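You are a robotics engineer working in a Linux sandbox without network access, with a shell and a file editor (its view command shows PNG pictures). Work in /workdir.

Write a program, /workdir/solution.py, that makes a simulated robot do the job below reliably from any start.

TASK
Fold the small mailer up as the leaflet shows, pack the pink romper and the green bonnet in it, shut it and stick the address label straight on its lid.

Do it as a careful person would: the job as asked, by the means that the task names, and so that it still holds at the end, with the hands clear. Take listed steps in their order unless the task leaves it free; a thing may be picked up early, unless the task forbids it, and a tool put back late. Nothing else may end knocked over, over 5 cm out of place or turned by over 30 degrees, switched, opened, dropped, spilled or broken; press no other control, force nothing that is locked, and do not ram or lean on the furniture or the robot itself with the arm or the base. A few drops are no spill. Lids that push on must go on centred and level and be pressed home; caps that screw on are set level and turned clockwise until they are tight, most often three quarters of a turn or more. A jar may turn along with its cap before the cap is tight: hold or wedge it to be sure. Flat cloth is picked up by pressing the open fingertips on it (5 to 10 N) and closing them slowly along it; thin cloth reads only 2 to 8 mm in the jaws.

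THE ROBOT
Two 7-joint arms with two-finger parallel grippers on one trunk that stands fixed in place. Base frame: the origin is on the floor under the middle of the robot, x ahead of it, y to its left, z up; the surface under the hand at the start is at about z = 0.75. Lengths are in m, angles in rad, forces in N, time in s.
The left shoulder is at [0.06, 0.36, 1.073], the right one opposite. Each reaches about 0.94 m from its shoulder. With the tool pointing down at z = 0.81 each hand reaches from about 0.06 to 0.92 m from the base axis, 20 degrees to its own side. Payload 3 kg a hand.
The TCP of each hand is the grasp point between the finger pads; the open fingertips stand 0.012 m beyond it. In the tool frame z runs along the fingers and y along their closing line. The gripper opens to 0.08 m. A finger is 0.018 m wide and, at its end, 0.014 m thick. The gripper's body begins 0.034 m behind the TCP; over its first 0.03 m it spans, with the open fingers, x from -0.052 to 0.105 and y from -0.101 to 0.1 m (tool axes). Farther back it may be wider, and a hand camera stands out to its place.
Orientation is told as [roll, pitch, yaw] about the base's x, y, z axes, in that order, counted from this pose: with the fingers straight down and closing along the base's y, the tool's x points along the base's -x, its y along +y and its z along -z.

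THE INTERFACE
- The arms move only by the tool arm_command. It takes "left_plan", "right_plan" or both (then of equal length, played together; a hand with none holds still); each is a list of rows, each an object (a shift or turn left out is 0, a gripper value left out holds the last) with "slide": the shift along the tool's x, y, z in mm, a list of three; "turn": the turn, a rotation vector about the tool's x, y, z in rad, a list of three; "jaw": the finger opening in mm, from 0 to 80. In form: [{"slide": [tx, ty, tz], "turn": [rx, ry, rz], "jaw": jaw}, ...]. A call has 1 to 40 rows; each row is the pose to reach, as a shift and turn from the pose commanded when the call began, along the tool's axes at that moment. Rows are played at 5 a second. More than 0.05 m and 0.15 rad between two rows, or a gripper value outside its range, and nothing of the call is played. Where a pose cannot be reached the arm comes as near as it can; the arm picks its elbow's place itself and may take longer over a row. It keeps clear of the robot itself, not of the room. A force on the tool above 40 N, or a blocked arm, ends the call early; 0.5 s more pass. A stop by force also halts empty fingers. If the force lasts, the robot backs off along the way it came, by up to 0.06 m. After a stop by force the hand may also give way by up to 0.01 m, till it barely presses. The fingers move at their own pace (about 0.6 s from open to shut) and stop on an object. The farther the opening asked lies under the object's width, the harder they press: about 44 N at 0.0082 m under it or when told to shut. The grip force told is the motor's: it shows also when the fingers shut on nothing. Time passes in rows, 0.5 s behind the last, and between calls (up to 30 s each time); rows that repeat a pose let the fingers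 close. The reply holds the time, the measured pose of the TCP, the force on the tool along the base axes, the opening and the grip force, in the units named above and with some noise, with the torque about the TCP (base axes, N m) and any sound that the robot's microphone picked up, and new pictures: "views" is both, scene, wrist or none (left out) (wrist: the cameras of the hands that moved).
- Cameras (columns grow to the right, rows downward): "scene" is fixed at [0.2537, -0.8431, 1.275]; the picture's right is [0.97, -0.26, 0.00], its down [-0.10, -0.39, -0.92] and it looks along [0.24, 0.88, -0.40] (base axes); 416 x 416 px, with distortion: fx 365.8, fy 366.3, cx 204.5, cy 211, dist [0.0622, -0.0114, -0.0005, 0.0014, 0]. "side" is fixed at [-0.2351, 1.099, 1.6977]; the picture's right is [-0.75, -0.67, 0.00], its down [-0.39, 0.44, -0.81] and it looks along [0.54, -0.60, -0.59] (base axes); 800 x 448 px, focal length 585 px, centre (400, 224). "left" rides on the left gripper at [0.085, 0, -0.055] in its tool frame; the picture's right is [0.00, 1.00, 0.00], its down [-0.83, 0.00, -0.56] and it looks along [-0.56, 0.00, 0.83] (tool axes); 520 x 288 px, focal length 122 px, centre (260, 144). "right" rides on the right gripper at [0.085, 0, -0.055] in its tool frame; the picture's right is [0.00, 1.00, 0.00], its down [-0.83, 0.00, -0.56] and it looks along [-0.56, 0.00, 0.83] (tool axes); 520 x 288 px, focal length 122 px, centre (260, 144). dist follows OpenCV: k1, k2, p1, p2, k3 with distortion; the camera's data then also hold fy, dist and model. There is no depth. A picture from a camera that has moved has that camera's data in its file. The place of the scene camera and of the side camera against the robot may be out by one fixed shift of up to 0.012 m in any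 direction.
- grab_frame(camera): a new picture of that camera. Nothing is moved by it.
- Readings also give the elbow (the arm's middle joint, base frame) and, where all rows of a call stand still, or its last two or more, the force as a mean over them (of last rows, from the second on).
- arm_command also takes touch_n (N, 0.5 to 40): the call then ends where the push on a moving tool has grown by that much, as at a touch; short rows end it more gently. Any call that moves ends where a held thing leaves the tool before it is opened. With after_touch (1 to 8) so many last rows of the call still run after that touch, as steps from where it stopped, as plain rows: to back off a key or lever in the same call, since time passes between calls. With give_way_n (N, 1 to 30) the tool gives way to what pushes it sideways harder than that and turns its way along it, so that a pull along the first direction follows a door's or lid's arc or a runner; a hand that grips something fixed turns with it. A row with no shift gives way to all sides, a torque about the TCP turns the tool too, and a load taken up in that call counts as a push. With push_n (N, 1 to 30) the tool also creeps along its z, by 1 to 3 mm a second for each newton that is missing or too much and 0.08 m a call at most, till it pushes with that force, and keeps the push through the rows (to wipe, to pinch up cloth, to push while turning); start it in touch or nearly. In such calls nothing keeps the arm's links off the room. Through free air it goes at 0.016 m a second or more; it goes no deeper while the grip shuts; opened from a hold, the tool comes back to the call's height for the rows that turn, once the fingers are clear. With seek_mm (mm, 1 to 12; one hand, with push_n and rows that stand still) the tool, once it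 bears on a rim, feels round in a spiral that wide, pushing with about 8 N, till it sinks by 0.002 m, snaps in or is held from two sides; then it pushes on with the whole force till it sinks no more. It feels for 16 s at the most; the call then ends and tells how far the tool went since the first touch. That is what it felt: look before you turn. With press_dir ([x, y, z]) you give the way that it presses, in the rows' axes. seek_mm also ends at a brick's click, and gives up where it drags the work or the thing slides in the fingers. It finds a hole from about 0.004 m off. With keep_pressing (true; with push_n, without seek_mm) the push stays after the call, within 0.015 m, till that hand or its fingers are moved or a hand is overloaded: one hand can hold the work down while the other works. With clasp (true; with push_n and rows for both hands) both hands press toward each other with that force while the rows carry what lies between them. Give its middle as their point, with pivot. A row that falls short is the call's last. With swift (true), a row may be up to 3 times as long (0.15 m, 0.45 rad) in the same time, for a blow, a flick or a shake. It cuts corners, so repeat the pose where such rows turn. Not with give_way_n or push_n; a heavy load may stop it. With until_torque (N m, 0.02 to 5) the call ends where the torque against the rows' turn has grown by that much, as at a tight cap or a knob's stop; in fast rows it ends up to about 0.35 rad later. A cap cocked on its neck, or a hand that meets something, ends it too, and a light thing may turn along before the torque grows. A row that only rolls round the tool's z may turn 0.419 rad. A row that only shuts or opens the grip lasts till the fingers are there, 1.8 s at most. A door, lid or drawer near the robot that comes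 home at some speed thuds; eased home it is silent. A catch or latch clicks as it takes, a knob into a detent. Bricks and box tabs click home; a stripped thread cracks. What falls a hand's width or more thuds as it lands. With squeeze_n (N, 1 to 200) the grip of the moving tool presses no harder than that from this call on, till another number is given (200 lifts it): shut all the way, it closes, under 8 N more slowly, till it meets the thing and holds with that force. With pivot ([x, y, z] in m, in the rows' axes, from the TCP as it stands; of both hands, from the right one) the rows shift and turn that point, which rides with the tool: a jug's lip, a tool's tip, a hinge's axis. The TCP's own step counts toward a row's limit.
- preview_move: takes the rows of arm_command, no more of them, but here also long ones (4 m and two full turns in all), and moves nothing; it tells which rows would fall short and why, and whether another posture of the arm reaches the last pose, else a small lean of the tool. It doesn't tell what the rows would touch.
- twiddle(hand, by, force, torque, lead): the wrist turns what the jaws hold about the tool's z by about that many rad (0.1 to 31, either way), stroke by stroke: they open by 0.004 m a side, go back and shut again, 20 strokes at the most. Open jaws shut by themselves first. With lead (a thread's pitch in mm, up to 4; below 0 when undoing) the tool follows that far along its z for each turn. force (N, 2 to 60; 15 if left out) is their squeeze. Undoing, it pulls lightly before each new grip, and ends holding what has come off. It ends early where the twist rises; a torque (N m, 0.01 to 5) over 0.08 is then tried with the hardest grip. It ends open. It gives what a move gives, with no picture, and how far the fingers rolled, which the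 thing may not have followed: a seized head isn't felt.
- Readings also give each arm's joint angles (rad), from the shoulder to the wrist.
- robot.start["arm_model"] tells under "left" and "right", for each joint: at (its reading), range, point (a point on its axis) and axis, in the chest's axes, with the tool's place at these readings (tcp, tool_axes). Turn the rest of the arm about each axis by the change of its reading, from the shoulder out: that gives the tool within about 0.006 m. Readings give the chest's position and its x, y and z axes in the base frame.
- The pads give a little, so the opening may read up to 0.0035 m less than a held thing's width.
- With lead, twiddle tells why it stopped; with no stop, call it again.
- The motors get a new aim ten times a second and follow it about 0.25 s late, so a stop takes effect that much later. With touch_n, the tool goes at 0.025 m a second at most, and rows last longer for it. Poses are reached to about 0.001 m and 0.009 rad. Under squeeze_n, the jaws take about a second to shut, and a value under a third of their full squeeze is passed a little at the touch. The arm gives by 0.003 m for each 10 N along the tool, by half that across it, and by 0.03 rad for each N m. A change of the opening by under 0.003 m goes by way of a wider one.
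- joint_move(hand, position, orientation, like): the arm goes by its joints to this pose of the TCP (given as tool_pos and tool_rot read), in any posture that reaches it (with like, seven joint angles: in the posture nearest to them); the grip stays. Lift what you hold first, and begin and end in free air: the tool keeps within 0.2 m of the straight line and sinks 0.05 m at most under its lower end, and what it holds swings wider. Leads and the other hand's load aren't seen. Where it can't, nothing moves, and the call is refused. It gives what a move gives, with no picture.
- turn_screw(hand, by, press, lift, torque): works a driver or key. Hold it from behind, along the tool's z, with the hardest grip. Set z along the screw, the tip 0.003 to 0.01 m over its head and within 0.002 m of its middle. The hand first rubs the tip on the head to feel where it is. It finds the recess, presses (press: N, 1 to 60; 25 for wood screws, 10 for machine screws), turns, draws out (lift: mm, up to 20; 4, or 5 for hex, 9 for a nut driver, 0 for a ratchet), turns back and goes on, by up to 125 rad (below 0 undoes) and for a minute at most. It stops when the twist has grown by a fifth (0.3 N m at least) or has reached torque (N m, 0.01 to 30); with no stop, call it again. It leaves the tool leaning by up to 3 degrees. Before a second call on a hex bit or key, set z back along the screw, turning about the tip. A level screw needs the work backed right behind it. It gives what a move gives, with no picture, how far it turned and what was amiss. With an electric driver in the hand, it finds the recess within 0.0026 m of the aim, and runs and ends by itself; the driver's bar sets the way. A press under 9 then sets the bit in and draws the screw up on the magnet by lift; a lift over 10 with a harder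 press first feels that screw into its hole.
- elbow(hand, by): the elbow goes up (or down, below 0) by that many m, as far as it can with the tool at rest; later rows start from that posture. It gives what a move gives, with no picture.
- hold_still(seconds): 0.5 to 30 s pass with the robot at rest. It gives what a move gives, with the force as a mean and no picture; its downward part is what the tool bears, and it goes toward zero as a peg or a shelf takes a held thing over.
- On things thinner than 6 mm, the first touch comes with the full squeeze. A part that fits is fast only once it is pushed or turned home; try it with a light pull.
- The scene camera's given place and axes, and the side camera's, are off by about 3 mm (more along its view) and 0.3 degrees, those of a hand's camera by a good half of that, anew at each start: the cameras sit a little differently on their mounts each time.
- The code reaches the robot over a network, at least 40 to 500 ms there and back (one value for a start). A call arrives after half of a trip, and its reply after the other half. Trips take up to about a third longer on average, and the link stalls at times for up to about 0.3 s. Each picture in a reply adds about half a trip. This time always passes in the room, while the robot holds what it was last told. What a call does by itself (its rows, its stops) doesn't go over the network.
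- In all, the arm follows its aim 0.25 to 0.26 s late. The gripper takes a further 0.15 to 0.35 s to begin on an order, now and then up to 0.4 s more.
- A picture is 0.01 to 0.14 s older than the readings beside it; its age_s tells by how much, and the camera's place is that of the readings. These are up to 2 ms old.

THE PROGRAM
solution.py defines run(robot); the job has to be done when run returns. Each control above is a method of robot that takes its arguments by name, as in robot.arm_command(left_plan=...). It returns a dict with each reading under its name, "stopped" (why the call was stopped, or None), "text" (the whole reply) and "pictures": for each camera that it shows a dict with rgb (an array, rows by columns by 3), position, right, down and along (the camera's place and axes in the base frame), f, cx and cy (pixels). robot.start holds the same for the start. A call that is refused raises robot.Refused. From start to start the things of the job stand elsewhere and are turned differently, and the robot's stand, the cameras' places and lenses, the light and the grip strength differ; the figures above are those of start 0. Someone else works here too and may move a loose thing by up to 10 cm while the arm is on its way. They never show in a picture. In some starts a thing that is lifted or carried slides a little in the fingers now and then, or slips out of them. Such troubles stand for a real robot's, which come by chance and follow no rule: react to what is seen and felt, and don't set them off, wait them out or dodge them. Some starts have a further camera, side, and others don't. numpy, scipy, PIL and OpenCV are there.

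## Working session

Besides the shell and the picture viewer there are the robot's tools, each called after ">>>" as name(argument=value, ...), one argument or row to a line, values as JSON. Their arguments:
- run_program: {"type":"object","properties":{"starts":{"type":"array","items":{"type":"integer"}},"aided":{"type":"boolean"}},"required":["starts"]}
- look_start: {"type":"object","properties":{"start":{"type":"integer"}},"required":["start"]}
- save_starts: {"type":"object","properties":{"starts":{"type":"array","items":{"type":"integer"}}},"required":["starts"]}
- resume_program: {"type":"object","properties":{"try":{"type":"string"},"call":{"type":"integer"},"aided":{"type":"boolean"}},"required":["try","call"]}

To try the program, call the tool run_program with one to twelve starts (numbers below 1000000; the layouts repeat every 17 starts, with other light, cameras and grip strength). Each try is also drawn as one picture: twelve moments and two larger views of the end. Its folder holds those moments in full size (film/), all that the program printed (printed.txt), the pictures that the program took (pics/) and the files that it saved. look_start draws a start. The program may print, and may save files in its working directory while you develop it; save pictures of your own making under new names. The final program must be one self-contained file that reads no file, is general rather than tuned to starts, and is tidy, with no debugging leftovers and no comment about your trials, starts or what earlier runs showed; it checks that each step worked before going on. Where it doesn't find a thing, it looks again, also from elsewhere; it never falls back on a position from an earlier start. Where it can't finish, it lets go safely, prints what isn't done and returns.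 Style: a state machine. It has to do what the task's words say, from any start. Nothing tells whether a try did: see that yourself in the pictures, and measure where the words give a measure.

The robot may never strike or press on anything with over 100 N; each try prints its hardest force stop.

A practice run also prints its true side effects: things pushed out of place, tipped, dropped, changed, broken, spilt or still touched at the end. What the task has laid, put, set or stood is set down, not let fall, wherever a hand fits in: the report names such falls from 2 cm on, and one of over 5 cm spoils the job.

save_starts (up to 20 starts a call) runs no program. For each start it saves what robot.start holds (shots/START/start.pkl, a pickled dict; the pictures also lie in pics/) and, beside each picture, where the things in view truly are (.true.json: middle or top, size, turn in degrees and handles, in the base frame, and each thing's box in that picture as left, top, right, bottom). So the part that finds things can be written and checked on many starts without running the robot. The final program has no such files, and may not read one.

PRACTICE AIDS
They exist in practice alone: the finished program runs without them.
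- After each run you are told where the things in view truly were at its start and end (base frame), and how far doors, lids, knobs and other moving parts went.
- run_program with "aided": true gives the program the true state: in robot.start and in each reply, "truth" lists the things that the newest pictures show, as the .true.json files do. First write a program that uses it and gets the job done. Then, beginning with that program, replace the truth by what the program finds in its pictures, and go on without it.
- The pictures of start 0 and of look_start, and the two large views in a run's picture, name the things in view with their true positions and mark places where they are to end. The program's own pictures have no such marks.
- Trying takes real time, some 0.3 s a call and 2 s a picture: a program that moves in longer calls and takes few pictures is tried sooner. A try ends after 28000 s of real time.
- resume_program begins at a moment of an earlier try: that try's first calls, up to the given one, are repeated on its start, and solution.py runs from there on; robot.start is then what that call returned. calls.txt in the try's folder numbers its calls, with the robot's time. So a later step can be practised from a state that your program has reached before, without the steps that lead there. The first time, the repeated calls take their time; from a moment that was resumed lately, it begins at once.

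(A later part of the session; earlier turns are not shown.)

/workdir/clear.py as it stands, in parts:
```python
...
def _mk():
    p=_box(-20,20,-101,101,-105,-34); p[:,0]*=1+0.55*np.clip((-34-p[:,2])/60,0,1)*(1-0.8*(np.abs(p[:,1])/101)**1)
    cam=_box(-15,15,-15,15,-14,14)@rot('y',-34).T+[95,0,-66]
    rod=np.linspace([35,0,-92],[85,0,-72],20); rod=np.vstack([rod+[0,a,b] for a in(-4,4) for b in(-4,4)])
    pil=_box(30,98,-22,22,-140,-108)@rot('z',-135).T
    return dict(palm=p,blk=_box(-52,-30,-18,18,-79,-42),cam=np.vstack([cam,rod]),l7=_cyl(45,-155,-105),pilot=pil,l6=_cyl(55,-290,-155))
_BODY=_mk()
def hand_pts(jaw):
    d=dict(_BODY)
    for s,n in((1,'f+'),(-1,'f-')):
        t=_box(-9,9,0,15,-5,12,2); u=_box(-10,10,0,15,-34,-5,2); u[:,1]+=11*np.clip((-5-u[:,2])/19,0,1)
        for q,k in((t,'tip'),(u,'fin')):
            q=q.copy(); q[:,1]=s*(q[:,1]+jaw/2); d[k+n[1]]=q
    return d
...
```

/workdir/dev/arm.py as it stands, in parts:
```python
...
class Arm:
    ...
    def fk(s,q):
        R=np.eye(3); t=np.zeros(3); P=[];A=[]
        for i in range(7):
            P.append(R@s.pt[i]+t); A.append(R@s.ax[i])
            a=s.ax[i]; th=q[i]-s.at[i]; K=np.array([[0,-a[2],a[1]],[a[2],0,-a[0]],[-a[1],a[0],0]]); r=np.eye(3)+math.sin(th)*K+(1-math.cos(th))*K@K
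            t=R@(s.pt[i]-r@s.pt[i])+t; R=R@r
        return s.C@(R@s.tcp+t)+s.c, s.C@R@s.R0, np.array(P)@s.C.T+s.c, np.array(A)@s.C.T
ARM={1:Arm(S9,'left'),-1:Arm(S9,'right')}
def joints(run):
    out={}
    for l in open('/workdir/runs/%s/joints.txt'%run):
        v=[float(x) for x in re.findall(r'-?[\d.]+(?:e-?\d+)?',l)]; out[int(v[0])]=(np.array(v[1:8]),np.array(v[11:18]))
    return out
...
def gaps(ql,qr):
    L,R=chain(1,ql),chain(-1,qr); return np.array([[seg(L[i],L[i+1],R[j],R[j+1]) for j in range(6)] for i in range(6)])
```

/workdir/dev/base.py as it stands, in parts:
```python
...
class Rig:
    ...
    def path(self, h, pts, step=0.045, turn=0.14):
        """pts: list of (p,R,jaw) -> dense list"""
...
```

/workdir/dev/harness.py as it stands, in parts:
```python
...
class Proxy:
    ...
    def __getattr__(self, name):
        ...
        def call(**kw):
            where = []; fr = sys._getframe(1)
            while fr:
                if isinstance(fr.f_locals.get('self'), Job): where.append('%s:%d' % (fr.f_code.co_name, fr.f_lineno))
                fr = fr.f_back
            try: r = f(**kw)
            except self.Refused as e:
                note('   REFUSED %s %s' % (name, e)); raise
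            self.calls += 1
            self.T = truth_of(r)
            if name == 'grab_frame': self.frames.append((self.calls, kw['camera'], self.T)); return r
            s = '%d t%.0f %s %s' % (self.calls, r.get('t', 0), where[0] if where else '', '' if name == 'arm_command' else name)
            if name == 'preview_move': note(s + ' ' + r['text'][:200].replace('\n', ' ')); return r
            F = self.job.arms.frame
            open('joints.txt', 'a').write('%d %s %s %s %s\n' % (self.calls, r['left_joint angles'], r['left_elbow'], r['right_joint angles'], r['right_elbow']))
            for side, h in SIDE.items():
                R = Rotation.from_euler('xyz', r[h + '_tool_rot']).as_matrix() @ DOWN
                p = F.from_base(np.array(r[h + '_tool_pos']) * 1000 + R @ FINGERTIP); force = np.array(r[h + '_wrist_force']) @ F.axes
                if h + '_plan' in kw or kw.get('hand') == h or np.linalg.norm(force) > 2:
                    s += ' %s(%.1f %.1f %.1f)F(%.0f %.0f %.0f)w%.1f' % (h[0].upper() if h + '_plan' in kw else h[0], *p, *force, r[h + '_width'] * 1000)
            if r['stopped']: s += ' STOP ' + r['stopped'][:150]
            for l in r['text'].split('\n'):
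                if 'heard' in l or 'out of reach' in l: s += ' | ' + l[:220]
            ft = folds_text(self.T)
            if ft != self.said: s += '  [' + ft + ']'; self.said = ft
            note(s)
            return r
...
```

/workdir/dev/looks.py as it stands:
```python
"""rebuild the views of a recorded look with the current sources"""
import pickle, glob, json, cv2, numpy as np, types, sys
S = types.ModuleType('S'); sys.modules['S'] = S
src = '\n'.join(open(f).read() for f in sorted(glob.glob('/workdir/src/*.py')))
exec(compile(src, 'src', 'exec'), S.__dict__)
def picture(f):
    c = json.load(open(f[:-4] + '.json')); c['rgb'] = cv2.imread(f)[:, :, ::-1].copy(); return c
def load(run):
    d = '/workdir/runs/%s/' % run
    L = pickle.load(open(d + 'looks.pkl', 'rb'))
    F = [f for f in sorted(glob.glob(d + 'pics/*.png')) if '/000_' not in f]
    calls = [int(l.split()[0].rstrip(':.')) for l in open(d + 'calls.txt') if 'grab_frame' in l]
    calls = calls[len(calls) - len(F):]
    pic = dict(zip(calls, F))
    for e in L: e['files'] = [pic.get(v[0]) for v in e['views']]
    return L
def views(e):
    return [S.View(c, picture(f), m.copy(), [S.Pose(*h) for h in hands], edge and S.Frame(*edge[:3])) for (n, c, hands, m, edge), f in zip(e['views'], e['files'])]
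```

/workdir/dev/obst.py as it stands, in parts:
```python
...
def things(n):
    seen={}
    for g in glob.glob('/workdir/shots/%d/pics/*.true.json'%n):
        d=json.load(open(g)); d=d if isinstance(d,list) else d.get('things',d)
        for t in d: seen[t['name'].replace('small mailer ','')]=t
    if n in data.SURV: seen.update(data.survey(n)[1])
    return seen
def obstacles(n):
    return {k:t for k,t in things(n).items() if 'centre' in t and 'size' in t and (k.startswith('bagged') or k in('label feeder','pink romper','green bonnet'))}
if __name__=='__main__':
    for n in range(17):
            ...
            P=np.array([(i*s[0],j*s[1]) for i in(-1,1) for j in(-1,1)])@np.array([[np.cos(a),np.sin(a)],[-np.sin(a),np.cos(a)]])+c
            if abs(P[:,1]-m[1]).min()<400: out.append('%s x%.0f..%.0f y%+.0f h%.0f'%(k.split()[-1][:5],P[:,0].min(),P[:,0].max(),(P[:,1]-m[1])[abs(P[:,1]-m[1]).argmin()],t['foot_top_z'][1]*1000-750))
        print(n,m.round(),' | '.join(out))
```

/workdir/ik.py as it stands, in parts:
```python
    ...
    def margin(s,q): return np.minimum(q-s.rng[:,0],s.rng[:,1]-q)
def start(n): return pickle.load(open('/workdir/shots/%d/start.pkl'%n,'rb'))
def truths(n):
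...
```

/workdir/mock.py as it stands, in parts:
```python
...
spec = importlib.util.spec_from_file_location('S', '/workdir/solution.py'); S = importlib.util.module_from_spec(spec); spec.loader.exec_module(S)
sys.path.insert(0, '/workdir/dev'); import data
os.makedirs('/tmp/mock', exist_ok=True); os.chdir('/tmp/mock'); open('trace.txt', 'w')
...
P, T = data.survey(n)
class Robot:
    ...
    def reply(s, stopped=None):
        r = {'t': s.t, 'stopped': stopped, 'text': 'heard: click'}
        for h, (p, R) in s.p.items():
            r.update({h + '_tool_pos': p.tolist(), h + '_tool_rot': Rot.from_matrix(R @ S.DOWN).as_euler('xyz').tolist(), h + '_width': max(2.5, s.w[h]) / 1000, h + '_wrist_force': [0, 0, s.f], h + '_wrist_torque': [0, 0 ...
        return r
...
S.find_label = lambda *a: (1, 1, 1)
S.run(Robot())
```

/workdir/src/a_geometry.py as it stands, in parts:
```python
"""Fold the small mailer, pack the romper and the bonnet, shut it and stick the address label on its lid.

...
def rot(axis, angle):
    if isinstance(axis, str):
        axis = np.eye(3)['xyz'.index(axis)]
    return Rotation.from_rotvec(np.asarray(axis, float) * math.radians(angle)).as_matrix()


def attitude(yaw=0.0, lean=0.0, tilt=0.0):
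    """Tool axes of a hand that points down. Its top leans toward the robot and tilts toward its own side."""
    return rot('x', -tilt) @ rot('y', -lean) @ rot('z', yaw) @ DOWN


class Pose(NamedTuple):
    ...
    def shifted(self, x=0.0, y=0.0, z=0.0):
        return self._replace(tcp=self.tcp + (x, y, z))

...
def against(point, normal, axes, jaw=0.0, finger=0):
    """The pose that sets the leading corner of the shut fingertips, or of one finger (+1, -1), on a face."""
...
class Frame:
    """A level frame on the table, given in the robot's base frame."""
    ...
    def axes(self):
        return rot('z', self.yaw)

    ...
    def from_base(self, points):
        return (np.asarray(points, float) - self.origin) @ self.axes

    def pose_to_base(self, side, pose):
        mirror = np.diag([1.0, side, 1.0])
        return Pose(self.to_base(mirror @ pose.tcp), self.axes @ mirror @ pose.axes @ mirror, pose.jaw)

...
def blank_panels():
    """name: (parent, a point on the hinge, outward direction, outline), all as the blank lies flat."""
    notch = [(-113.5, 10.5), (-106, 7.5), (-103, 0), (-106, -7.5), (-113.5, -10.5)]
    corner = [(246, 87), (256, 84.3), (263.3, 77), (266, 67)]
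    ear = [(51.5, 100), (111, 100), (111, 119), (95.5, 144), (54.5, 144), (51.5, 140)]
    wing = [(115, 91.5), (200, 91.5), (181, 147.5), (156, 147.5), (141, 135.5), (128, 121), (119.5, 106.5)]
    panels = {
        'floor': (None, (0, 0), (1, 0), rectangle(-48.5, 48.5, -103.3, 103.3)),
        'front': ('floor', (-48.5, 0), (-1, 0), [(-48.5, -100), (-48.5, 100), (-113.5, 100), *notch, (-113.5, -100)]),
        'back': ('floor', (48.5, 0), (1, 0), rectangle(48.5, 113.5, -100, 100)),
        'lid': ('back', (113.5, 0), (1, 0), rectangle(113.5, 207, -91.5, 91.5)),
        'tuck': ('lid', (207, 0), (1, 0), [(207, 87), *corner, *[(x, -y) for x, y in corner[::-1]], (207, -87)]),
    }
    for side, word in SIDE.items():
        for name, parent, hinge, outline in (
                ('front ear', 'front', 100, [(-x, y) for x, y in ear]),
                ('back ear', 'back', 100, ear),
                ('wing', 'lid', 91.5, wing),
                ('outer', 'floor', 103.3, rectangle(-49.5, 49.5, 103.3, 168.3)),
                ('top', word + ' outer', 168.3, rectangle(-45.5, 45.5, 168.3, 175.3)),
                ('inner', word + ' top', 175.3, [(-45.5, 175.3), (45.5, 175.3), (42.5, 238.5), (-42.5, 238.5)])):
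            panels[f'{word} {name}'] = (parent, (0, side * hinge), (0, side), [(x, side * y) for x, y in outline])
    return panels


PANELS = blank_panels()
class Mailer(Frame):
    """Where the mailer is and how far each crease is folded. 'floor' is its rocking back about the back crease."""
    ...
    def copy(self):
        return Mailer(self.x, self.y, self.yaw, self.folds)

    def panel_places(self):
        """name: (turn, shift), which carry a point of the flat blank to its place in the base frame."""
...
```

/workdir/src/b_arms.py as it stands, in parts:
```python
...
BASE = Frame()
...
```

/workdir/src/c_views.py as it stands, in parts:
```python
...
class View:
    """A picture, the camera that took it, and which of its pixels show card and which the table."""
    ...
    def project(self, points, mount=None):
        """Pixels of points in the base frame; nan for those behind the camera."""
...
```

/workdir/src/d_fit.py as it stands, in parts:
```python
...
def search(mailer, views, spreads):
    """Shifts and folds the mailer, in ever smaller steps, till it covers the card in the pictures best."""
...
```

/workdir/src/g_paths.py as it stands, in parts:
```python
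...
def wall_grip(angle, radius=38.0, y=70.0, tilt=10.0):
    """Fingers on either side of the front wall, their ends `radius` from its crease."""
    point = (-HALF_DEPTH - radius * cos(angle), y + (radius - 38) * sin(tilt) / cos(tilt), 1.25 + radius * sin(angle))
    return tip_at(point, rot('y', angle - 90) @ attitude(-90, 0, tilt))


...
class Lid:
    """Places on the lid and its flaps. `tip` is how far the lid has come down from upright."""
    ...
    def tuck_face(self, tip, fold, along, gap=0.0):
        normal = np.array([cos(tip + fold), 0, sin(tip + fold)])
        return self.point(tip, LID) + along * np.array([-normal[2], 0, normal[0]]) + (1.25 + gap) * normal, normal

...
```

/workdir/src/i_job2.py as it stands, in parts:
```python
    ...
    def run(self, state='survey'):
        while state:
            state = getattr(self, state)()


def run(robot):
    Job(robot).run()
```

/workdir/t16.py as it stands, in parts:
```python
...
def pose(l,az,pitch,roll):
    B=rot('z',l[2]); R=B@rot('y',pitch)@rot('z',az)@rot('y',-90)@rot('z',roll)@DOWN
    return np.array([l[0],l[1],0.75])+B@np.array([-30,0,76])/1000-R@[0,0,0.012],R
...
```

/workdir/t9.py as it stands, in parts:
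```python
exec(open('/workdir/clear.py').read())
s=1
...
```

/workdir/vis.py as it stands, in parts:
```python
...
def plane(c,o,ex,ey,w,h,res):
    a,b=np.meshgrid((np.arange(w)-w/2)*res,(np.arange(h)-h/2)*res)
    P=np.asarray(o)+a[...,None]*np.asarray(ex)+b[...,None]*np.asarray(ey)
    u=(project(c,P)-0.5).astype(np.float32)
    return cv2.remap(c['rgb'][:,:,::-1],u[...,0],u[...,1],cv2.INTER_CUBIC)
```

```bash
cd /workdir && cat > dev/audit.py <<'EOF'
"""replays the mock run and reports hand-hand and hand-obstacle clearances"""
import sys, os, re, numpy as np, importlib.util
sys.path.insert(0,'/workdir/dev'); import obst
from scipy.spatial import cKDTree
from scipy.spatial.transform import Rotation as Rot
g={}; exec(open('/workdir/clear.py').read(),g); hand_pts=g['hand_pts']
def record(n, patch=None):
    src=open('/workdir/mock.py').read().replace("S.run(Robot())","")
    sys.argv=['mock',str(n)]; M={}; exec(src,M); S=M['S']; R=M['Robot'](); log=[]
    O=obst.things(n)
    def garment(view,colour,near,span):
        t=O.get({'pink':'pink romper','green':'green bonnet'}[colour]) or O.get('pink romper') or O['green bonnet']; return S.Frame(t['centre'][0]*1000,t['centre'][1]*1000,t['yaw']-90)
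    S.find_garment=garment
    L=O['address label']
    def label(view,plane,span,turn,height=0.0):
        if abs(height-75)<.1:
            p=plane.from_base(np.array(L['centre'])*1000); return (p[0],p[1],(L['yaw']+180)%180-90-plane.yaw)
        return (0.,0.,0.)
    S.find_label=label
    def where():
        fr=sys._getframe(2); w=[]
        while fr:
            if isinstance(fr.f_locals.get('self'),S.Job): w.append('%s:%d'%(fr.f_code.co_name,fr.f_lineno)); job=fr.f_locals['self']
            fr=fr.f_back
        return w[0]+'<'+w[-2].split(':')[0], job.box and job.box.copy()
    ac,jm=R.arm_command,R.joint_move
    def arm_command(**kw):
        w=where(); P=dict(R.p); W=dict(R.w)
        for k in range(max(len(kw.get(h+'_plan',())) for h in P)):
            row={}
            for h in P:
                p,A=P[h]
                if h+'_plan' in kw:
                    r=kw[h+'_plan'][k]; W[h]=r.get('jaw',W[h]); p,A=p+A@r['slide']/1000,A@Rot.from_rotvec(r['turn']).as_matrix()
                row[h]=(p*1000,A,W[h])
            log.append((w,row))
        return ac(**kw)
    def joint_move(**kw):
        w=where(); P=dict(R.p); r=jm(**kw)
        for s in np.linspace(0,1,12):
            log.append((w,{h:(1000*(P[h][0]*(1-s)+R.p[h][0]*s),P[h][1]@Rot.from_rotvec(s*Rot.from_matrix(P[h][1].T@R.p[h][1]).as_rotvec()).as_matrix(),R.w[h]) for h in P}))
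        return r
    R.arm_command,R.joint_move=arm_command,joint_move
    S.run(R); return S,log
_c={}
def pts(pose):
    j=round(pose[2]/4)*4
    if j not in _c:
        d=hand_pts(j); _c[j]=(np.vstack([q[::2] for q in d.values()]),np.concatenate([[k]*len(q[::2]) for k,q in d.items()]))
    return _c[j][0]@pose[1].T+pose[0],_c[j][1]
def audit(n,hands=True,lim=22):
    S,log=record(n); O=obst.obstacles(n); H={}; B={}; last=None
    for (w,box),row in log:
        key=tuple(np.round(np.r_[row['left'][0],row['right'][0],row['left'][1][0],row['right'][1][0]],1))
        if key==last: continue
        last=key; P={h:pts(row[h]) for h in row}
        if hands and np.linalg.norm(row['left'][0]-row['right'][0])<420:
            d,i=cKDTree(P['right'][0]).query(P['left'][0],distance_upper_bound=lim)
            if np.isfinite(d).any():
                k=d.argmin()
                if d[k]<H.get(w,(99,))[0]: H[w]=(d[k],P['left'][1][k],P['right'][1][i[k]])
        for h in P:
            for name,t in O.items():
                if ('pack' in w and name in('pink romper','green bonnet')) or ('label' in w and 'feeder' in name) or (name in('pink romper','green bonnet') and re.search('crease_[fr]|shut|label',w)): continue
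                c=np.array([*t['centre'][:2],np.mean(t['foot_top_z'])])*1000; half=np.array([*t['size'][:2],np.ptp(t['foot_top_z'])])*500
                if np.linalg.norm(row[h][0]-c)>520: continue
                d=np.linalg.norm(np.maximum(0,abs((P[h][0]-c)@S.rot('z',t.get('yaw',0)))-half),axis=1); k=d.argmin()
                if d[k]<min(lim-7,B.get((w,name),(99,))[0]): B[w,name]=(d[k],h[0],P[h][1][k])
    for w,v in H.items(): print('  hands',w,'%.0f'%v[0],*v[1:])
    for w,v in B.items(): print('  ',*w,'%.0f'%v[0],*v[1:])
if __name__=='__main__':
    args=sys.argv[1:]
    for i,n in enumerate(args): print('layout',n); audit(int(n),hands=i==0)
EOF
python3 build.py fall=0 && time python3 dev/audit.py 13 0 3 12 2>&1 | grep -v "^END"
```

```text
layout 13
  hands raise_front:1137<raise_front 18 fin- palm
  hands fold_ears:1229<fold_left 21 palm pilot
  hands fold_side:1211<fold_left 18 palm pilot
  hands latch:1279<fold_left 1 palm pilot
  hands latch:1281<fold_left 2 palm pilot
  hands latch:1282<fold_left 14 palm blk
  hands latch:1287<fold_left 6 palm pilot
  hands pack:1307<pack_romper 8 palm palm
  hands pack:1310<pack_romper 11 palm palm
  hands pack:1307<pack_bonnet 8 palm palm
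  hands pack:1310<pack_bonnet 11 palm palm
  hands crease_flaps:1367<crease_flaps 1 palm pilot
  hands crease_flaps:1368<crease_flaps 1 palm pilot
  hands crease_wing:1397<crease_right_wing 21 pilot cam
  hands crease_wing:1399<crease_right_wing 17 pilot cam
  hands shut:1416<shut 20 blk pilot
  hands shut:1418<shut 19 blk pilot
  hands shut:1419<shut 19 blk pilot
  hands shut:1421<shut 19 blk pilot
   fold_ears:1233<fold_right label feeder 0 r pilot
   fold_ears:1234<fold_right label feeder 2 r pilot
   fold_ears:1236<fold_right label feeder 0 r pilot
   fold_ears:1237<fold_right label feeder 1 r palm
   raise_flap:1254<fold_right label feeder 13 r blk
   raise_flap:1255<fold_right label feeder 13 r blk
layout 0
   raise_back:1163<raise_back bagged navy top 0 l cam
   raise_back:1164<raise_back bagged navy top 0 l cam
   raise_back:1171<raise_back bagged navy top 0 l cam
   raise_back:1173<raise_back bagged navy top 0 l cam
   raise_back:1175<raise_back bagged navy top 0 l cam
   raise_back:1177<raise_back bagged navy top 0 l cam
   raise_back:1179<raise_back bagged navy top 0 l cam
   raise_back:1180<raise_back bagged navy top 1 l cam
   fold_ears:1233<fold_right bagged grey top 0 r pilot
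   fold_ears:1234<fold_right bagged grey top 0 r pilot
   fold_ears:1236<fold_right bagged grey top 0 r pilot
   fold_ears:1233<fold_left bagged navy top 0 l pilot
   fold_ears:1234<fold_left bagged navy top 4 l pilot
   fold_ears:1236<fold_left bagged navy top 14 l pilot
   raise_flap:1253<fold_left bagged grey top 6 r cam
   raise_flap:1254<fold_left bagged grey top 6 r cam
   raise_flap:1255<fold_left bagged grey top 6 r cam
   raise_flap:1256<fold_left bagged grey top 13 r cam
   pick_garment:1343<pack_romper bagged navy top 11 l palm
   pick_garment:1344<pack_romper bagged navy top 0 l palm
   pick_garment:1347<pack_romper bagged navy top 7 l palm
layout 3
   fold_ears:1233<fold_left bagged navy top 0 l blk
   fold_ears:1234<fold_left bagged navy top 0 l pilot
   fold_ears:1236<fold_left bagged navy top 0 l pilot
   fold_ears:1237<fold_left bagged navy top 0 l tip+
   fold_ears:1238<fold_left bagged navy top 9 l fin+
   raise_flap:1254<fold_left bagged navy top 8 l tip+
   raise_flap:1255<fold_left bagged navy top 11 l tip+
   pick_garment:1339<pack_romper bagged navy top 11 l fin+
   pick_garment:1343<pack_romper bagged navy top 4 l fin+
   pick_garment:1344<pack_romper bagged navy top 0 l palm
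   pick_garment:1347<pack_romper bagged navy top 7 l palm
layout 12
   fold_ears:1236<fold_right label feeder 6 r pilot
   fold_ears:1233<fold_left bagged navy top 0 l blk
   fold_ears:1234<fold_left bagged navy top 0 l pilot
   fold_ears:1236<fold_left bagged navy top 0 l pilot
   fold_ears:1237<fold_left bagged navy top 0 l tip+
   fold_ears:1238<fold_left bagged navy top 9 l fin+
   raise_flap:1254<fold_left bagged navy top 8 l tip+
   raise_flap:1255<fold_left bagged navy top 12 l tip+
   pick_garment:1343<pack_romper bagged navy top 11 l palm
   pick_garment:1344<pack_romper bagged navy top 0 l palm
   pick_garment:1347<pack_romper bagged navy top 7 l palm
real	0m23.433s
user	0m22.067s
sys	0m1.492s
```

```bash
cd /workdir && python3 - <<'EOF'
import sys; sys.path.insert(0,'dev')
import arm, audit, numpy as np
from scipy.spatial import cKDTree
np.set_printoptions(precision=0,suppress=True,linewidth=170)
for run,call in (('069_start3',259),('065_start9',278),('069_start3',190),('069_start3',191),('069_start1',181),('069_start1',182),('069_start8',190),('069_start8',191)):
    ql,qr=arm.joints(run)[call]
    P={}
    for s,q in((1,ql),(-1,qr)):
        x,R,_,_=arm.ARM[s].fk(q); P[s]=audit.pts((x*1000,R,0 if call>250 or s<0 else 70))
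    d,i=cKDTree(P[-1][0]).query(P[1][0]); k=d.argmin()
    print(run,call,'min %.1f'%d[k],P[1][1][k],P[-1][1][i[k]],P[1][0][k], 'chain gaps hand/l7 vs right',arm.gaps(ql,qr)[4:,2:].ravel())
EOF
ls runs/069_start3/film; ls /workdir/start0 /workdir/shots/9; find / -name "*.xml" -path "*franka*" 2>/dev/null | head -2
```

```text
069_start3 259 min 2.3 palm pilot [ 576. -185.  966.] chain gaps hand/l7 vs right [185. 175. 190. 190. 185. 151. 151. 144.]
065_start9 278 min 0.8 palm pilot [ 577. -110.  955.] chain gaps hand/l7 vs right [199. 174. 178. 178. 199. 149. 149. 135.]
069_start3 190 min 2.2 palm pilot [ 564. -118.  927.] chain gaps hand/l7 vs right [239. 185. 185. 185. 239. 182. 182. 168.]
069_start3 191 min 0.7 palm pilot [ 560. -119.  921.] chain gaps hand/l7 vs right [239. 177. 177. 177. 239. 177. 177. 160.]
069_start1 181 min 1.8 palm pilot [563. -62. 938.] chain gaps hand/l7 vs right [256. 183. 183. 183. 256. 181. 181. 166.]
069_start1 182 min 1.0 palm pilot [554. -68. 921.] chain gaps hand/l7 vs right [256. 176. 176. 175. 256. 175. 175. 159.]
069_start8 190 min 0.6 palm pilot [567. -70. 921.] chain gaps hand/l7 vs right [253. 182. 182. 182. 253. 179. 179. 165.]
069_start8 191 min 1.9 palm pilot [564. -63. 924.] chain gaps hand/l7 vs right [253. 174. 174. 174. 253. 173. 173. 157.]
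00_0s.png
01_27s.png
02_71s.png
03_131s.png
04_210s.png
05_304s.png
06_451s.png
07_547s.png
08_624s.png
09_704s.png
10_843s.png
11_858s.png
/workdir/shots/9:
pics
start.pkl

/workdir/start0:
pics
```

```bash
cd /workdir && cat > dev/pc.py <<'EOF'
import sys; sys.path.insert(0,'/workdir/dev')
import audit, numpy as np
from looks import S
poly_d=audit.g['poly_d']
def pan(pose,jaw,folds,lim=20,only=None):
    M=S.Mailer(0,0,0,folds); out={}
    for n,q in audit.hand_pts(jaw).items():
        W=q@pose.axes.T+pose.tcp+(0,0,750)
        for pn,(R,t) in M.panel_places().items():
            if only and not any(o in pn for o in only): continue
            L=(W-t)@R; dz=np.maximum(0,abs(L[:,2]-1.25)-1.25); m=dz<lim
            if m.any():
                d=np.hypot(poly_d(L[m,:2],S.PANELS[pn][3]),dz[m]).min()
                if d<lim: out[n+'/'+pn]=d
    return ' '.join('%s:%.0f'%(k.replace(' ','_'),d) for k,d in sorted(out.items(),key=lambda p:p[1]))
def mir(p): return S.BASE.pose_to_base(-1,p).shifted(z=-750)
BOX=dict(front=88,back=87,**{'%s %s'%(s,k):v for s in('left','right') for k,v in(('outer',90),('top',88),('inner',92),('front ear',90),('back ear',90))})
def hh(l,jl,r,jr):
    A,B=audit.pts((l.tcp,l.axes,jl)),audit.pts((r.tcp,r.axes,jr)); d,i=audit.cKDTree(B[0]).query(A[0]); k=d.argmin(); return '%.0f %s %s'%(d[k],A[1][k],B[1][i[k]])
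EOF
python3 - <<'EOF'
import sys; sys.path.insert(0,'/workdir/dev')
from pc import *
for grip in ((88,48,64,25),(88,50,58,33),(88,52,58,36)):
    r=mir(S.wall_grip(*grip)); print(grip, pan(r,2,BOX,12,('inner','top')))
    for lid,tuck in ((0,30),(6,45),(10,60),(12,75),(15,90),(15,105),(12,120)):
        print('  ',lid,tuck,pan(r,2,dict(BOX,back=85,lid=lid,tuck=tuck),25,('lid','tuck','wing')))
    L=S.Lid(87)
    for y,tilt in((22,0),(40,14)):
        print('  hands',y,tilt,[hh(S.against(*L.tuck_face(0,f,46),S.attitude(0,0,tilt)).shifted(y=y),0,r,2) for f in (60,90,121)])
EOF
```

```text
(88, 48, 64, 25) fin-/right_inner:7 fin-/right_top:7 tip-/right_inner:11 fin+/right_inner:12
   0 30 palm/right_wing:5 palm/lid:6 pilot/tuck:9 palm/tuck:14
   6 45 pilot/tuck:0 palm/right_wing:3 palm/lid:3 palm/tuck:7
   10 60 palm/lid:0 palm/right_wing:0 pilot/tuck:0 palm/tuck:6 l7/tuck:24
   12 75 palm/lid:0 palm/right_wing:0 palm/tuck:5 pilot/tuck:8 l7/tuck:16 blk/tuck:23
   15 90 palm/lid:0 palm/right_wing:0 palm/tuck:1 blk/tuck:15 pilot/tuck:19 l7/tuck:23
   15 105 palm/lid:0 palm/tuck:0 palm/right_wing:0 blk/tuck:19
   12 120 palm/lid:0 palm/tuck:0 palm/right_wing:0
  hands 22 0 ['10 palm pilot', '1 palm pilot', '1 palm pilot']
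  hands 40 14 ['35 palm pilot', '13 palm pilot', '2 palm pilot']
(88, 50, 58, 33) fin-/right_inner:6 fin-/right_top:7
   0 30 palm/right_wing:5 palm/lid:6 pilot/tuck:15 palm/tuck:22
   6 45 pilot/tuck:0 palm/right_wing:3 palm/lid:3 palm/tuck:17
   10 60 palm/lid:0 palm/right_wing:0 pilot/tuck:3 palm/tuck:17
   12 75 palm/lid:0 palm/right_wing:0 pilot/tuck:14 palm/tuck:16 blk/tuck:23
   15 90 palm/lid:0 palm/right_wing:0 palm/tuck:10 blk/tuck:15 pilot/tuck:23
   15 105 palm/lid:0 palm/right_wing:0 palm/tuck:6 blk/tuck:19
   12 120 palm/lid:0 palm/right_wing:0 palm/tuck:3
  hands 22 0 ['8 palm pilot', '2 palm pilot', '0 palm pilot']
  hands 40 14 ['39 palm pilot', '22 palm pilot', '10 palm pilot']
(88, 52, 58, 36) fin-/right_inner:4 fin-/right_top:4 tip-/right_inner:10 fin+/right_inner:11 tip-/right_top:11 fin+/right_top:11 tip+/right_inner:12
   0 30 palm/right_wing:5 palm/lid:6 pilot/tuck:19
   6 45 pilot/tuck:1 palm/right_wing:3 palm/lid:3 palm/tuck:23
   10 60 palm/lid:0 palm/right_wing:0 pilot/tuck:9 palm/tuck:23
   12 75 palm/lid:0 palm/right_wing:0 pilot/tuck:20 palm/tuck:22 blk/tuck:24
   15 90 palm/lid:0 palm/right_wing:0 blk/tuck:16 palm/tuck:16
   15 105 palm/lid:0 palm/right_wing:0 palm/tuck:11 blk/tuck:19
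   12 120 palm/lid:0 palm/right_wing:0 palm/tuck:8
  hands 22 0 ['12 palm pilot', '2 palm pilot', '1 palm pilot']
  hands 40 14 ['45 palm pilot', '30 palm pilot', '17 palm pilot']
```

```bash
cd /workdir && python3 - <<'EOF'
import cv2,numpy as np
ims=[cv2.imread('runs/069_start3/film/%s.png'%n) for n in ('08_624s','09_704s')]
print([i.shape for i in ims])
cv2.imwrite('v/a.png',np.vstack(ims))
EOF
```

```text
[(400, 640, 3), (400, 640, 3)]
```

View /workdir/v/a.png

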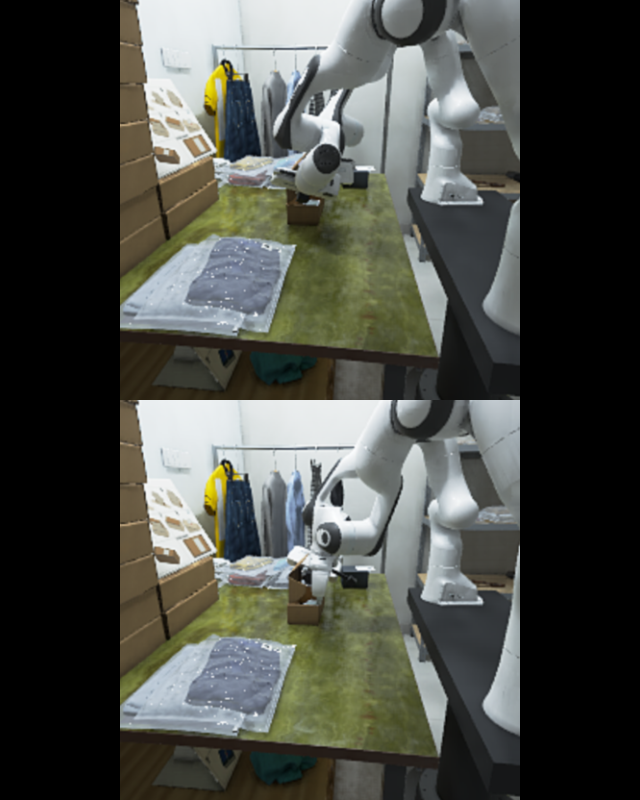

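```bash
cd /workdir && ls runs/069_start3/pics | head -30 | tr '\n' ' '; python3 - <<'EOF'
import sys; sys.path.insert(0,'/workdir/dev')
from looks import *
import audit
out=[]
for run in ('069_start1','069_start8','069_start7'):
    L=load(run); e=[e for e in L if e['kind']=='mailer' and e['state']=='fold_right'][-1]
    v=views(e)[2]; im=cv2.resize(v.rgb.astype(np.uint8),None,fx=2,fy=2,interpolation=cv2.INTER_CUBIC)
    for h in e['views'][2][2]:
        for sgn,col in((1,(255,0,0)),(-1,(0,0,255))):
            P=np.array([(0,0,-124),(-69,-69*sgn,-124)])@h[1].T+h[0]; p=(v.project(P)*2).astype(int); cv2.line(im,tuple(p[0]),tuple(p[1]),col,1)
    out.append(im[60:560,100:760])
cv2.imwrite('v/a.png',np.hstack(out)[:,:,::-1])
EOF
```

```text
000_left.json 000_left.png 000_right.json 000_right.png 000_scene.json 000_scene.png 000_side.json 000_side.png 004_left.json 004_left.png 005_right.json 005_right.png 008_left.json 008_left.png 009_right.json 009_right.png 010_scene.json 010_scene.png 012_left.json 012_left.png 013_right.json 013_right.png 016_left.json 016_left.png 017_right.json 017_right.png 018_scene.json 018_scene.png 024_left.json 024_left.png 
```

View /workdir/v/a.png

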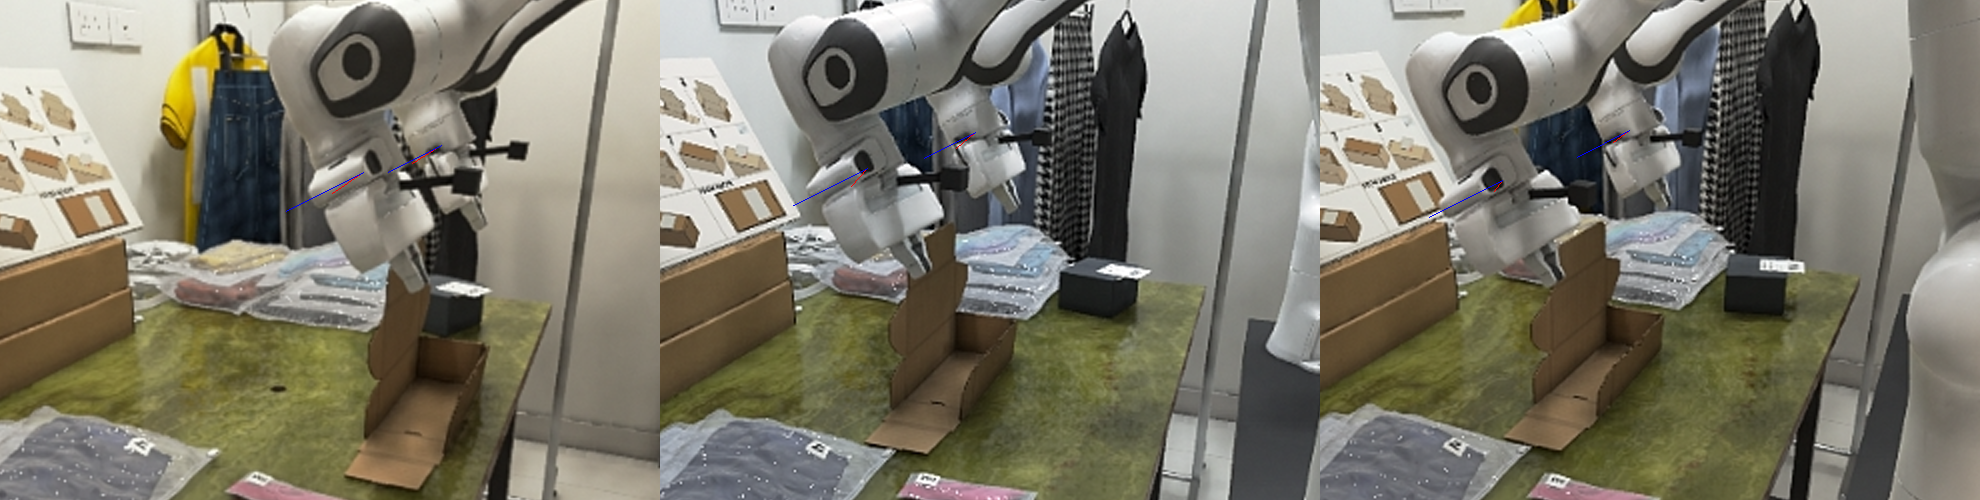

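```bash
cd /workdir && python3 - <<'EOF'
import sys,pickle,glob; sys.path.insert(0,'/workdir/dev')
from looks import *
from scipy.spatial.transform import Rotation as Rot
out=[]
for n in range(17):
    st=pickle.load(open('shots/%d/start.pkl'%n,'rb'))
    for cam in ('side','scene'):
        if cam not in st['pictures']: continue
        v=S.View(cam,st['pictures'][cam],np.zeros(6))
        for h in ('left','right'):
            R=Rot.from_euler('xyz',st[h+'_tool_rot']).as_matrix()@S.DOWN; p=np.array(st[h+'_tool_pos'])*1000
            c=v.project(p+R@(0,0,-110)); d=np.linalg.norm(p-v.position)
            if not np.isfinite(c).all() or (c<40).any() or (c>np.array(v.shape[::-1])-40).any(): continue
            k=v.focus[0]/d; s=1.0/k
            M=np.array([[s,0,150-s*c[0]],[0,s,130-s*c[1]]]); im=cv2.warpAffine(v.rgb.astype(np.uint8),M,(300,260),flags=cv2.INTER_CUBIC)
            for sgn,col in((1,(255,0,0)),(-1,(0,0,255))):
                q=v.project(np.array([(-69,-69*sgn,-124)])@R.T+p)[0]; q=(M@[*q,1]).astype(int); cv2.circle(im,tuple(q),3,col,-1)
            cv2.putText(im,'%d %s %s'%(n,cam,h),(3,14),0,.5,(255,255,0),1); out.append((-k,h,im))
L=[o[2] for o in sorted(out,key=lambda o:o[0]) if o[1]=='left']; R=[o[2] for o in sorted(out,key=lambda o:o[0]) if o[1]=='right']
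print(len(L),len(R))
cv2.imwrite('v/a.png',np.vstack([np.hstack(L[::max(1,len(L)//5)][:5]),np.hstack(R[::max(1,len(R)//5)][:5])])[:,:,::-1])
EOF
```

```text
31 33
```

View /workdir/v/a.png

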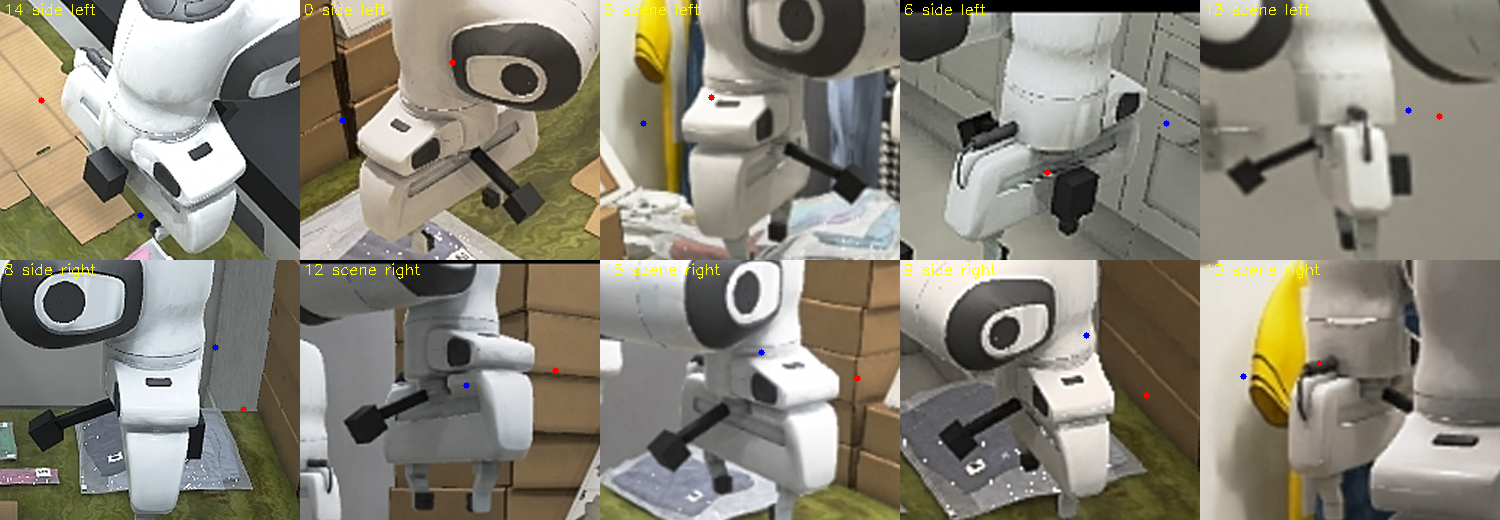

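```bash
cd /workdir
sed -i "s/pil=_box(30,98,-22,22,-140,-108)@rot('z',-135).T/pil=_box(-33,33,30,90,-148,-110)/; s/^def hand_pts(jaw):/def hand_pts(jaw,side=1):/; s/^    d=dict(_BODY)$/    d=dict(_BODY); d['pilot']=d['pilot']*(1,side,1)/" clear.py
python3 - <<'EOF'
import re
s=open('/workdir/dev/audit.py').read()
s=s.replace("def pts(pose):\n    j=round(pose[2]/4)*4\n","def pts(pose,side=1):\n    j=round(pose[2]/4)*4,side\n").replace("d=hand_pts(j);","d=hand_pts(*j);").replace("P={h:pts(row[h]) for h in row}","P={h:pts(row[h],1 if h=='left' else -1) for h in row}")
open('/workdir/dev/audit.py','w').write(s)
s=open('/workdir/dev/pc.py').read()
s=s.replace("def pan(pose,jaw,folds,lim=20,only=None):","def pan(pose,jaw,folds,lim=20,only=None,side=1):").replace("audit.hand_pts(jaw)","audit.hand_pts(jaw,side)").replace("audit.pts((r.tcp,r.axes,jr))","audit.pts((r.tcp,r.axes,jr),-1)")
open('/workdir/dev/pc.py','w').write(s)
EOF
python3 - <<'EOF'
import sys; sys.path.insert(0,'/workdir/dev')
from pc import *
for grip in ((88,48,64,25),(88,50,58,33),(88,50,60,36)):
    r=mir(S.wall_grip(*grip)); print(grip, pan(r,2,BOX,12,('inner','top'),-1))
    for lid,tuck in ((6,45),(10,60),(12,75),(15,90),(15,105),(12,120)):
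        print('  ',lid,tuck,pan(r,2,dict(BOX,back=85,lid=lid,tuck=tuck),25,('tuck',),-1))
    L=S.Lid(87)
    for y,tilt in((22,0),(35,10)):
        print('  hands',y,tilt,[hh(S.against(*L.tuck_face(0,f,46),S.attitude(0,0,tilt)).shifted(y=y),0,r,2) for f in (60,90,121)])
EOF
python3 dev/audit.py 13 0 3 4 2>&1 | grep -v "^END"
```

```text
(88, 48, 64, 25) fin-/right_inner:7 fin-/right_top:7 tip-/right_inner:11 fin+/right_inner:12
   6 45 pilot/tuck:3 palm/tuck:7
   10 60 pilot/tuck:3 palm/tuck:6 l7/tuck:24
   12 75 palm/tuck:5 pilot/tuck:10 l7/tuck:16 blk/tuck:23
   15 90 palm/tuck:1 blk/tuck:15 pilot/tuck:17 l7/tuck:23
   15 105 palm/tuck:0 pilot/tuck:17 blk/tuck:19
   12 120 palm/tuck:0 pilot/tuck:18
  hands 22 0 ['34 palm l6', '24 palm l6', '15 palm pilot']
  hands 35 10 ['51 palm l6', '34 palm l6', '33 palm l7']
(88, 50, 58, 33) fin-/right_inner:6 fin-/right_top:7
   6 45 palm/tuck:17 pilot/tuck:18
   10 60 palm/tuck:17 pilot/tuck:18
   12 75 palm/tuck:16 pilot/tuck:19 blk/tuck:23
   15 90 palm/tuck:10 blk/tuck:15 pilot/tuck:23
   15 105 palm/tuck:6 blk/tuck:19 pilot/tuck:23
   12 120 palm/tuck:3 pilot/tuck:24
  hands 22 0 ['52 palm l6', '41 palm l7', '29 palm l7']
  hands 35 10 ['69 palm l6', '54 palm l6', '47 palm l7']
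(88, 50, 60, 36) fin-/right_inner:2 fin-/right_top:3 tip-/right_inner:9 fin+/right_inner:10 tip+/right_inner:11 tip-/right_top:11 fin+/right_top:11
   6 45 palm/tuck:25
   10 60 palm/tuck:24
   12 75 palm/tuck:24 blk/tuck:25
   15 90 blk/tuck:16 palm/tuck:18
   15 105 palm/tuck:13 blk/tuck:19
   12 120 palm/tuck:9
  hands 22 0 ['62 palm l6', '50 palm l7', '36 palm l7']
  hands 35 10 ['79 palm l6', '65 palm l6', '55 palm l7']
layout 13
  hands raise_front:1137<raise_front 18 fin- palm
  hands latch:1279<fold_left 18 palm blk
  hands latch:1281<fold_left 10 palm blk
  hands latch:1282<fold_left 14 palm blk
  hands pack:1307<pack_romper 8 palm palm
  hands pack:1310<pack_romper 11 palm palm
  hands pack:1307<pack_bonnet 8 palm palm
  hands pack:1310<pack_bonnet 11 palm palm
  hands crease_flaps:1367<crease_flaps 17 palm pilot
  hands crease_flaps:1368<crease_flaps 20 palm l6
   fold_ears:1233<fold_right label feeder 0 r l7
   fold_ears:1234<fold_right label feeder 4 r l6
   fold_ears:1237<fold_right label feeder 1 r palm
   raise_flap:1254<fold_right label feeder 13 r blk
   raise_flap:1255<fold_right label feeder 13 r blk
layout 0
   raise_back:1163<raise_back bagged navy top 0 l cam
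   raise_back:1164<raise_back bagged navy top 0 l cam
   raise_back:1171<raise_back bagged navy top 0 l cam
   raise_back:1173<raise_back bagged navy top 0 l cam
   raise_back:1175<raise_back bagged navy top 0 l cam
   raise_back:1177<raise_back bagged navy top 0 l cam
   raise_back:1179<raise_back bagged navy top 0 l cam
   raise_back:1180<raise_back bagged navy top 1 l cam
   fold_ears:1233<fold_right bagged grey top 8 r l7
   raise_flap:1253<fold_left bagged grey top 6 r cam
   raise_flap:1254<fold_left bagged grey top 6 r cam
   raise_flap:1255<fold_left bagged grey top 6 r cam
   raise_flap:1256<fold_left bagged grey top 13 r cam
   pick_garment:1343<pack_romper bagged navy top 11 l palm
   pick_garment:1344<pack_romper bagged navy top 0 l palm
   pick_garment:1347<pack_romper bagged navy top 7 l palm
layout 3
   fold_ears:1233<fold_left bagged navy top 0 l blk
   fold_ears:1234<fold_left bagged navy top 1 l l7
   fold_ears:1236<fold_left bagged navy top 4 l blk
   fold_ears:1237<fold_left bagged navy top 0 l tip+
   fold_ears:1238<fold_left bagged navy top 9 l fin+
   raise_flap:1254<fold_left bagged navy top 8 l tip+
   raise_flap:1255<fold_left bagged navy top 11 l tip+
   pick_garment:1339<pack_romper bagged navy top 11 l fin+
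   pick_garment:1343<pack_romper bagged navy top 4 l fin+
   pick_garment:1344<pack_romper bagged navy top 0 l palm
   pick_garment:1347<pack_romper bagged navy top 7 l palm
layout 4
Traceback (most recent call last):
  File "/workdir/dev/audit.py", line 73, in <module>
    for i,n in enumerate(args): print('layout',n); audit(int(n),hands=i==0)
                                                   ~~~~~^^^^^^^^^^^^^^^^^^^
  File "/workdir/dev/audit.py", line 52, in audit
    S,log=record(n); O=obst.obstacles(n); H={}; B={}; last=None
          ~~~~~~^^^
  File "/workdir/dev/audit.py", line 9, in record
    sys.argv=['mock',str(n)]; M={}; exec(src,M); S=M['S']; R=M['Robot'](); log=[]
                                    ~~~~^^^^^^^
  File "<string>", line 8, in <module>
  File "/workdir/dev/data.py", line 5, in survey
    d='/workdir/runs/%s_start%d/'%(run,n); log=json.load(open(d+'log.json'))
                                                         ~~~~^^^^^^^^^^^^^^
FileNotFoundError: [Errno 2] No such file or directory: '/workdir/runs/061_start4/log.json'
```

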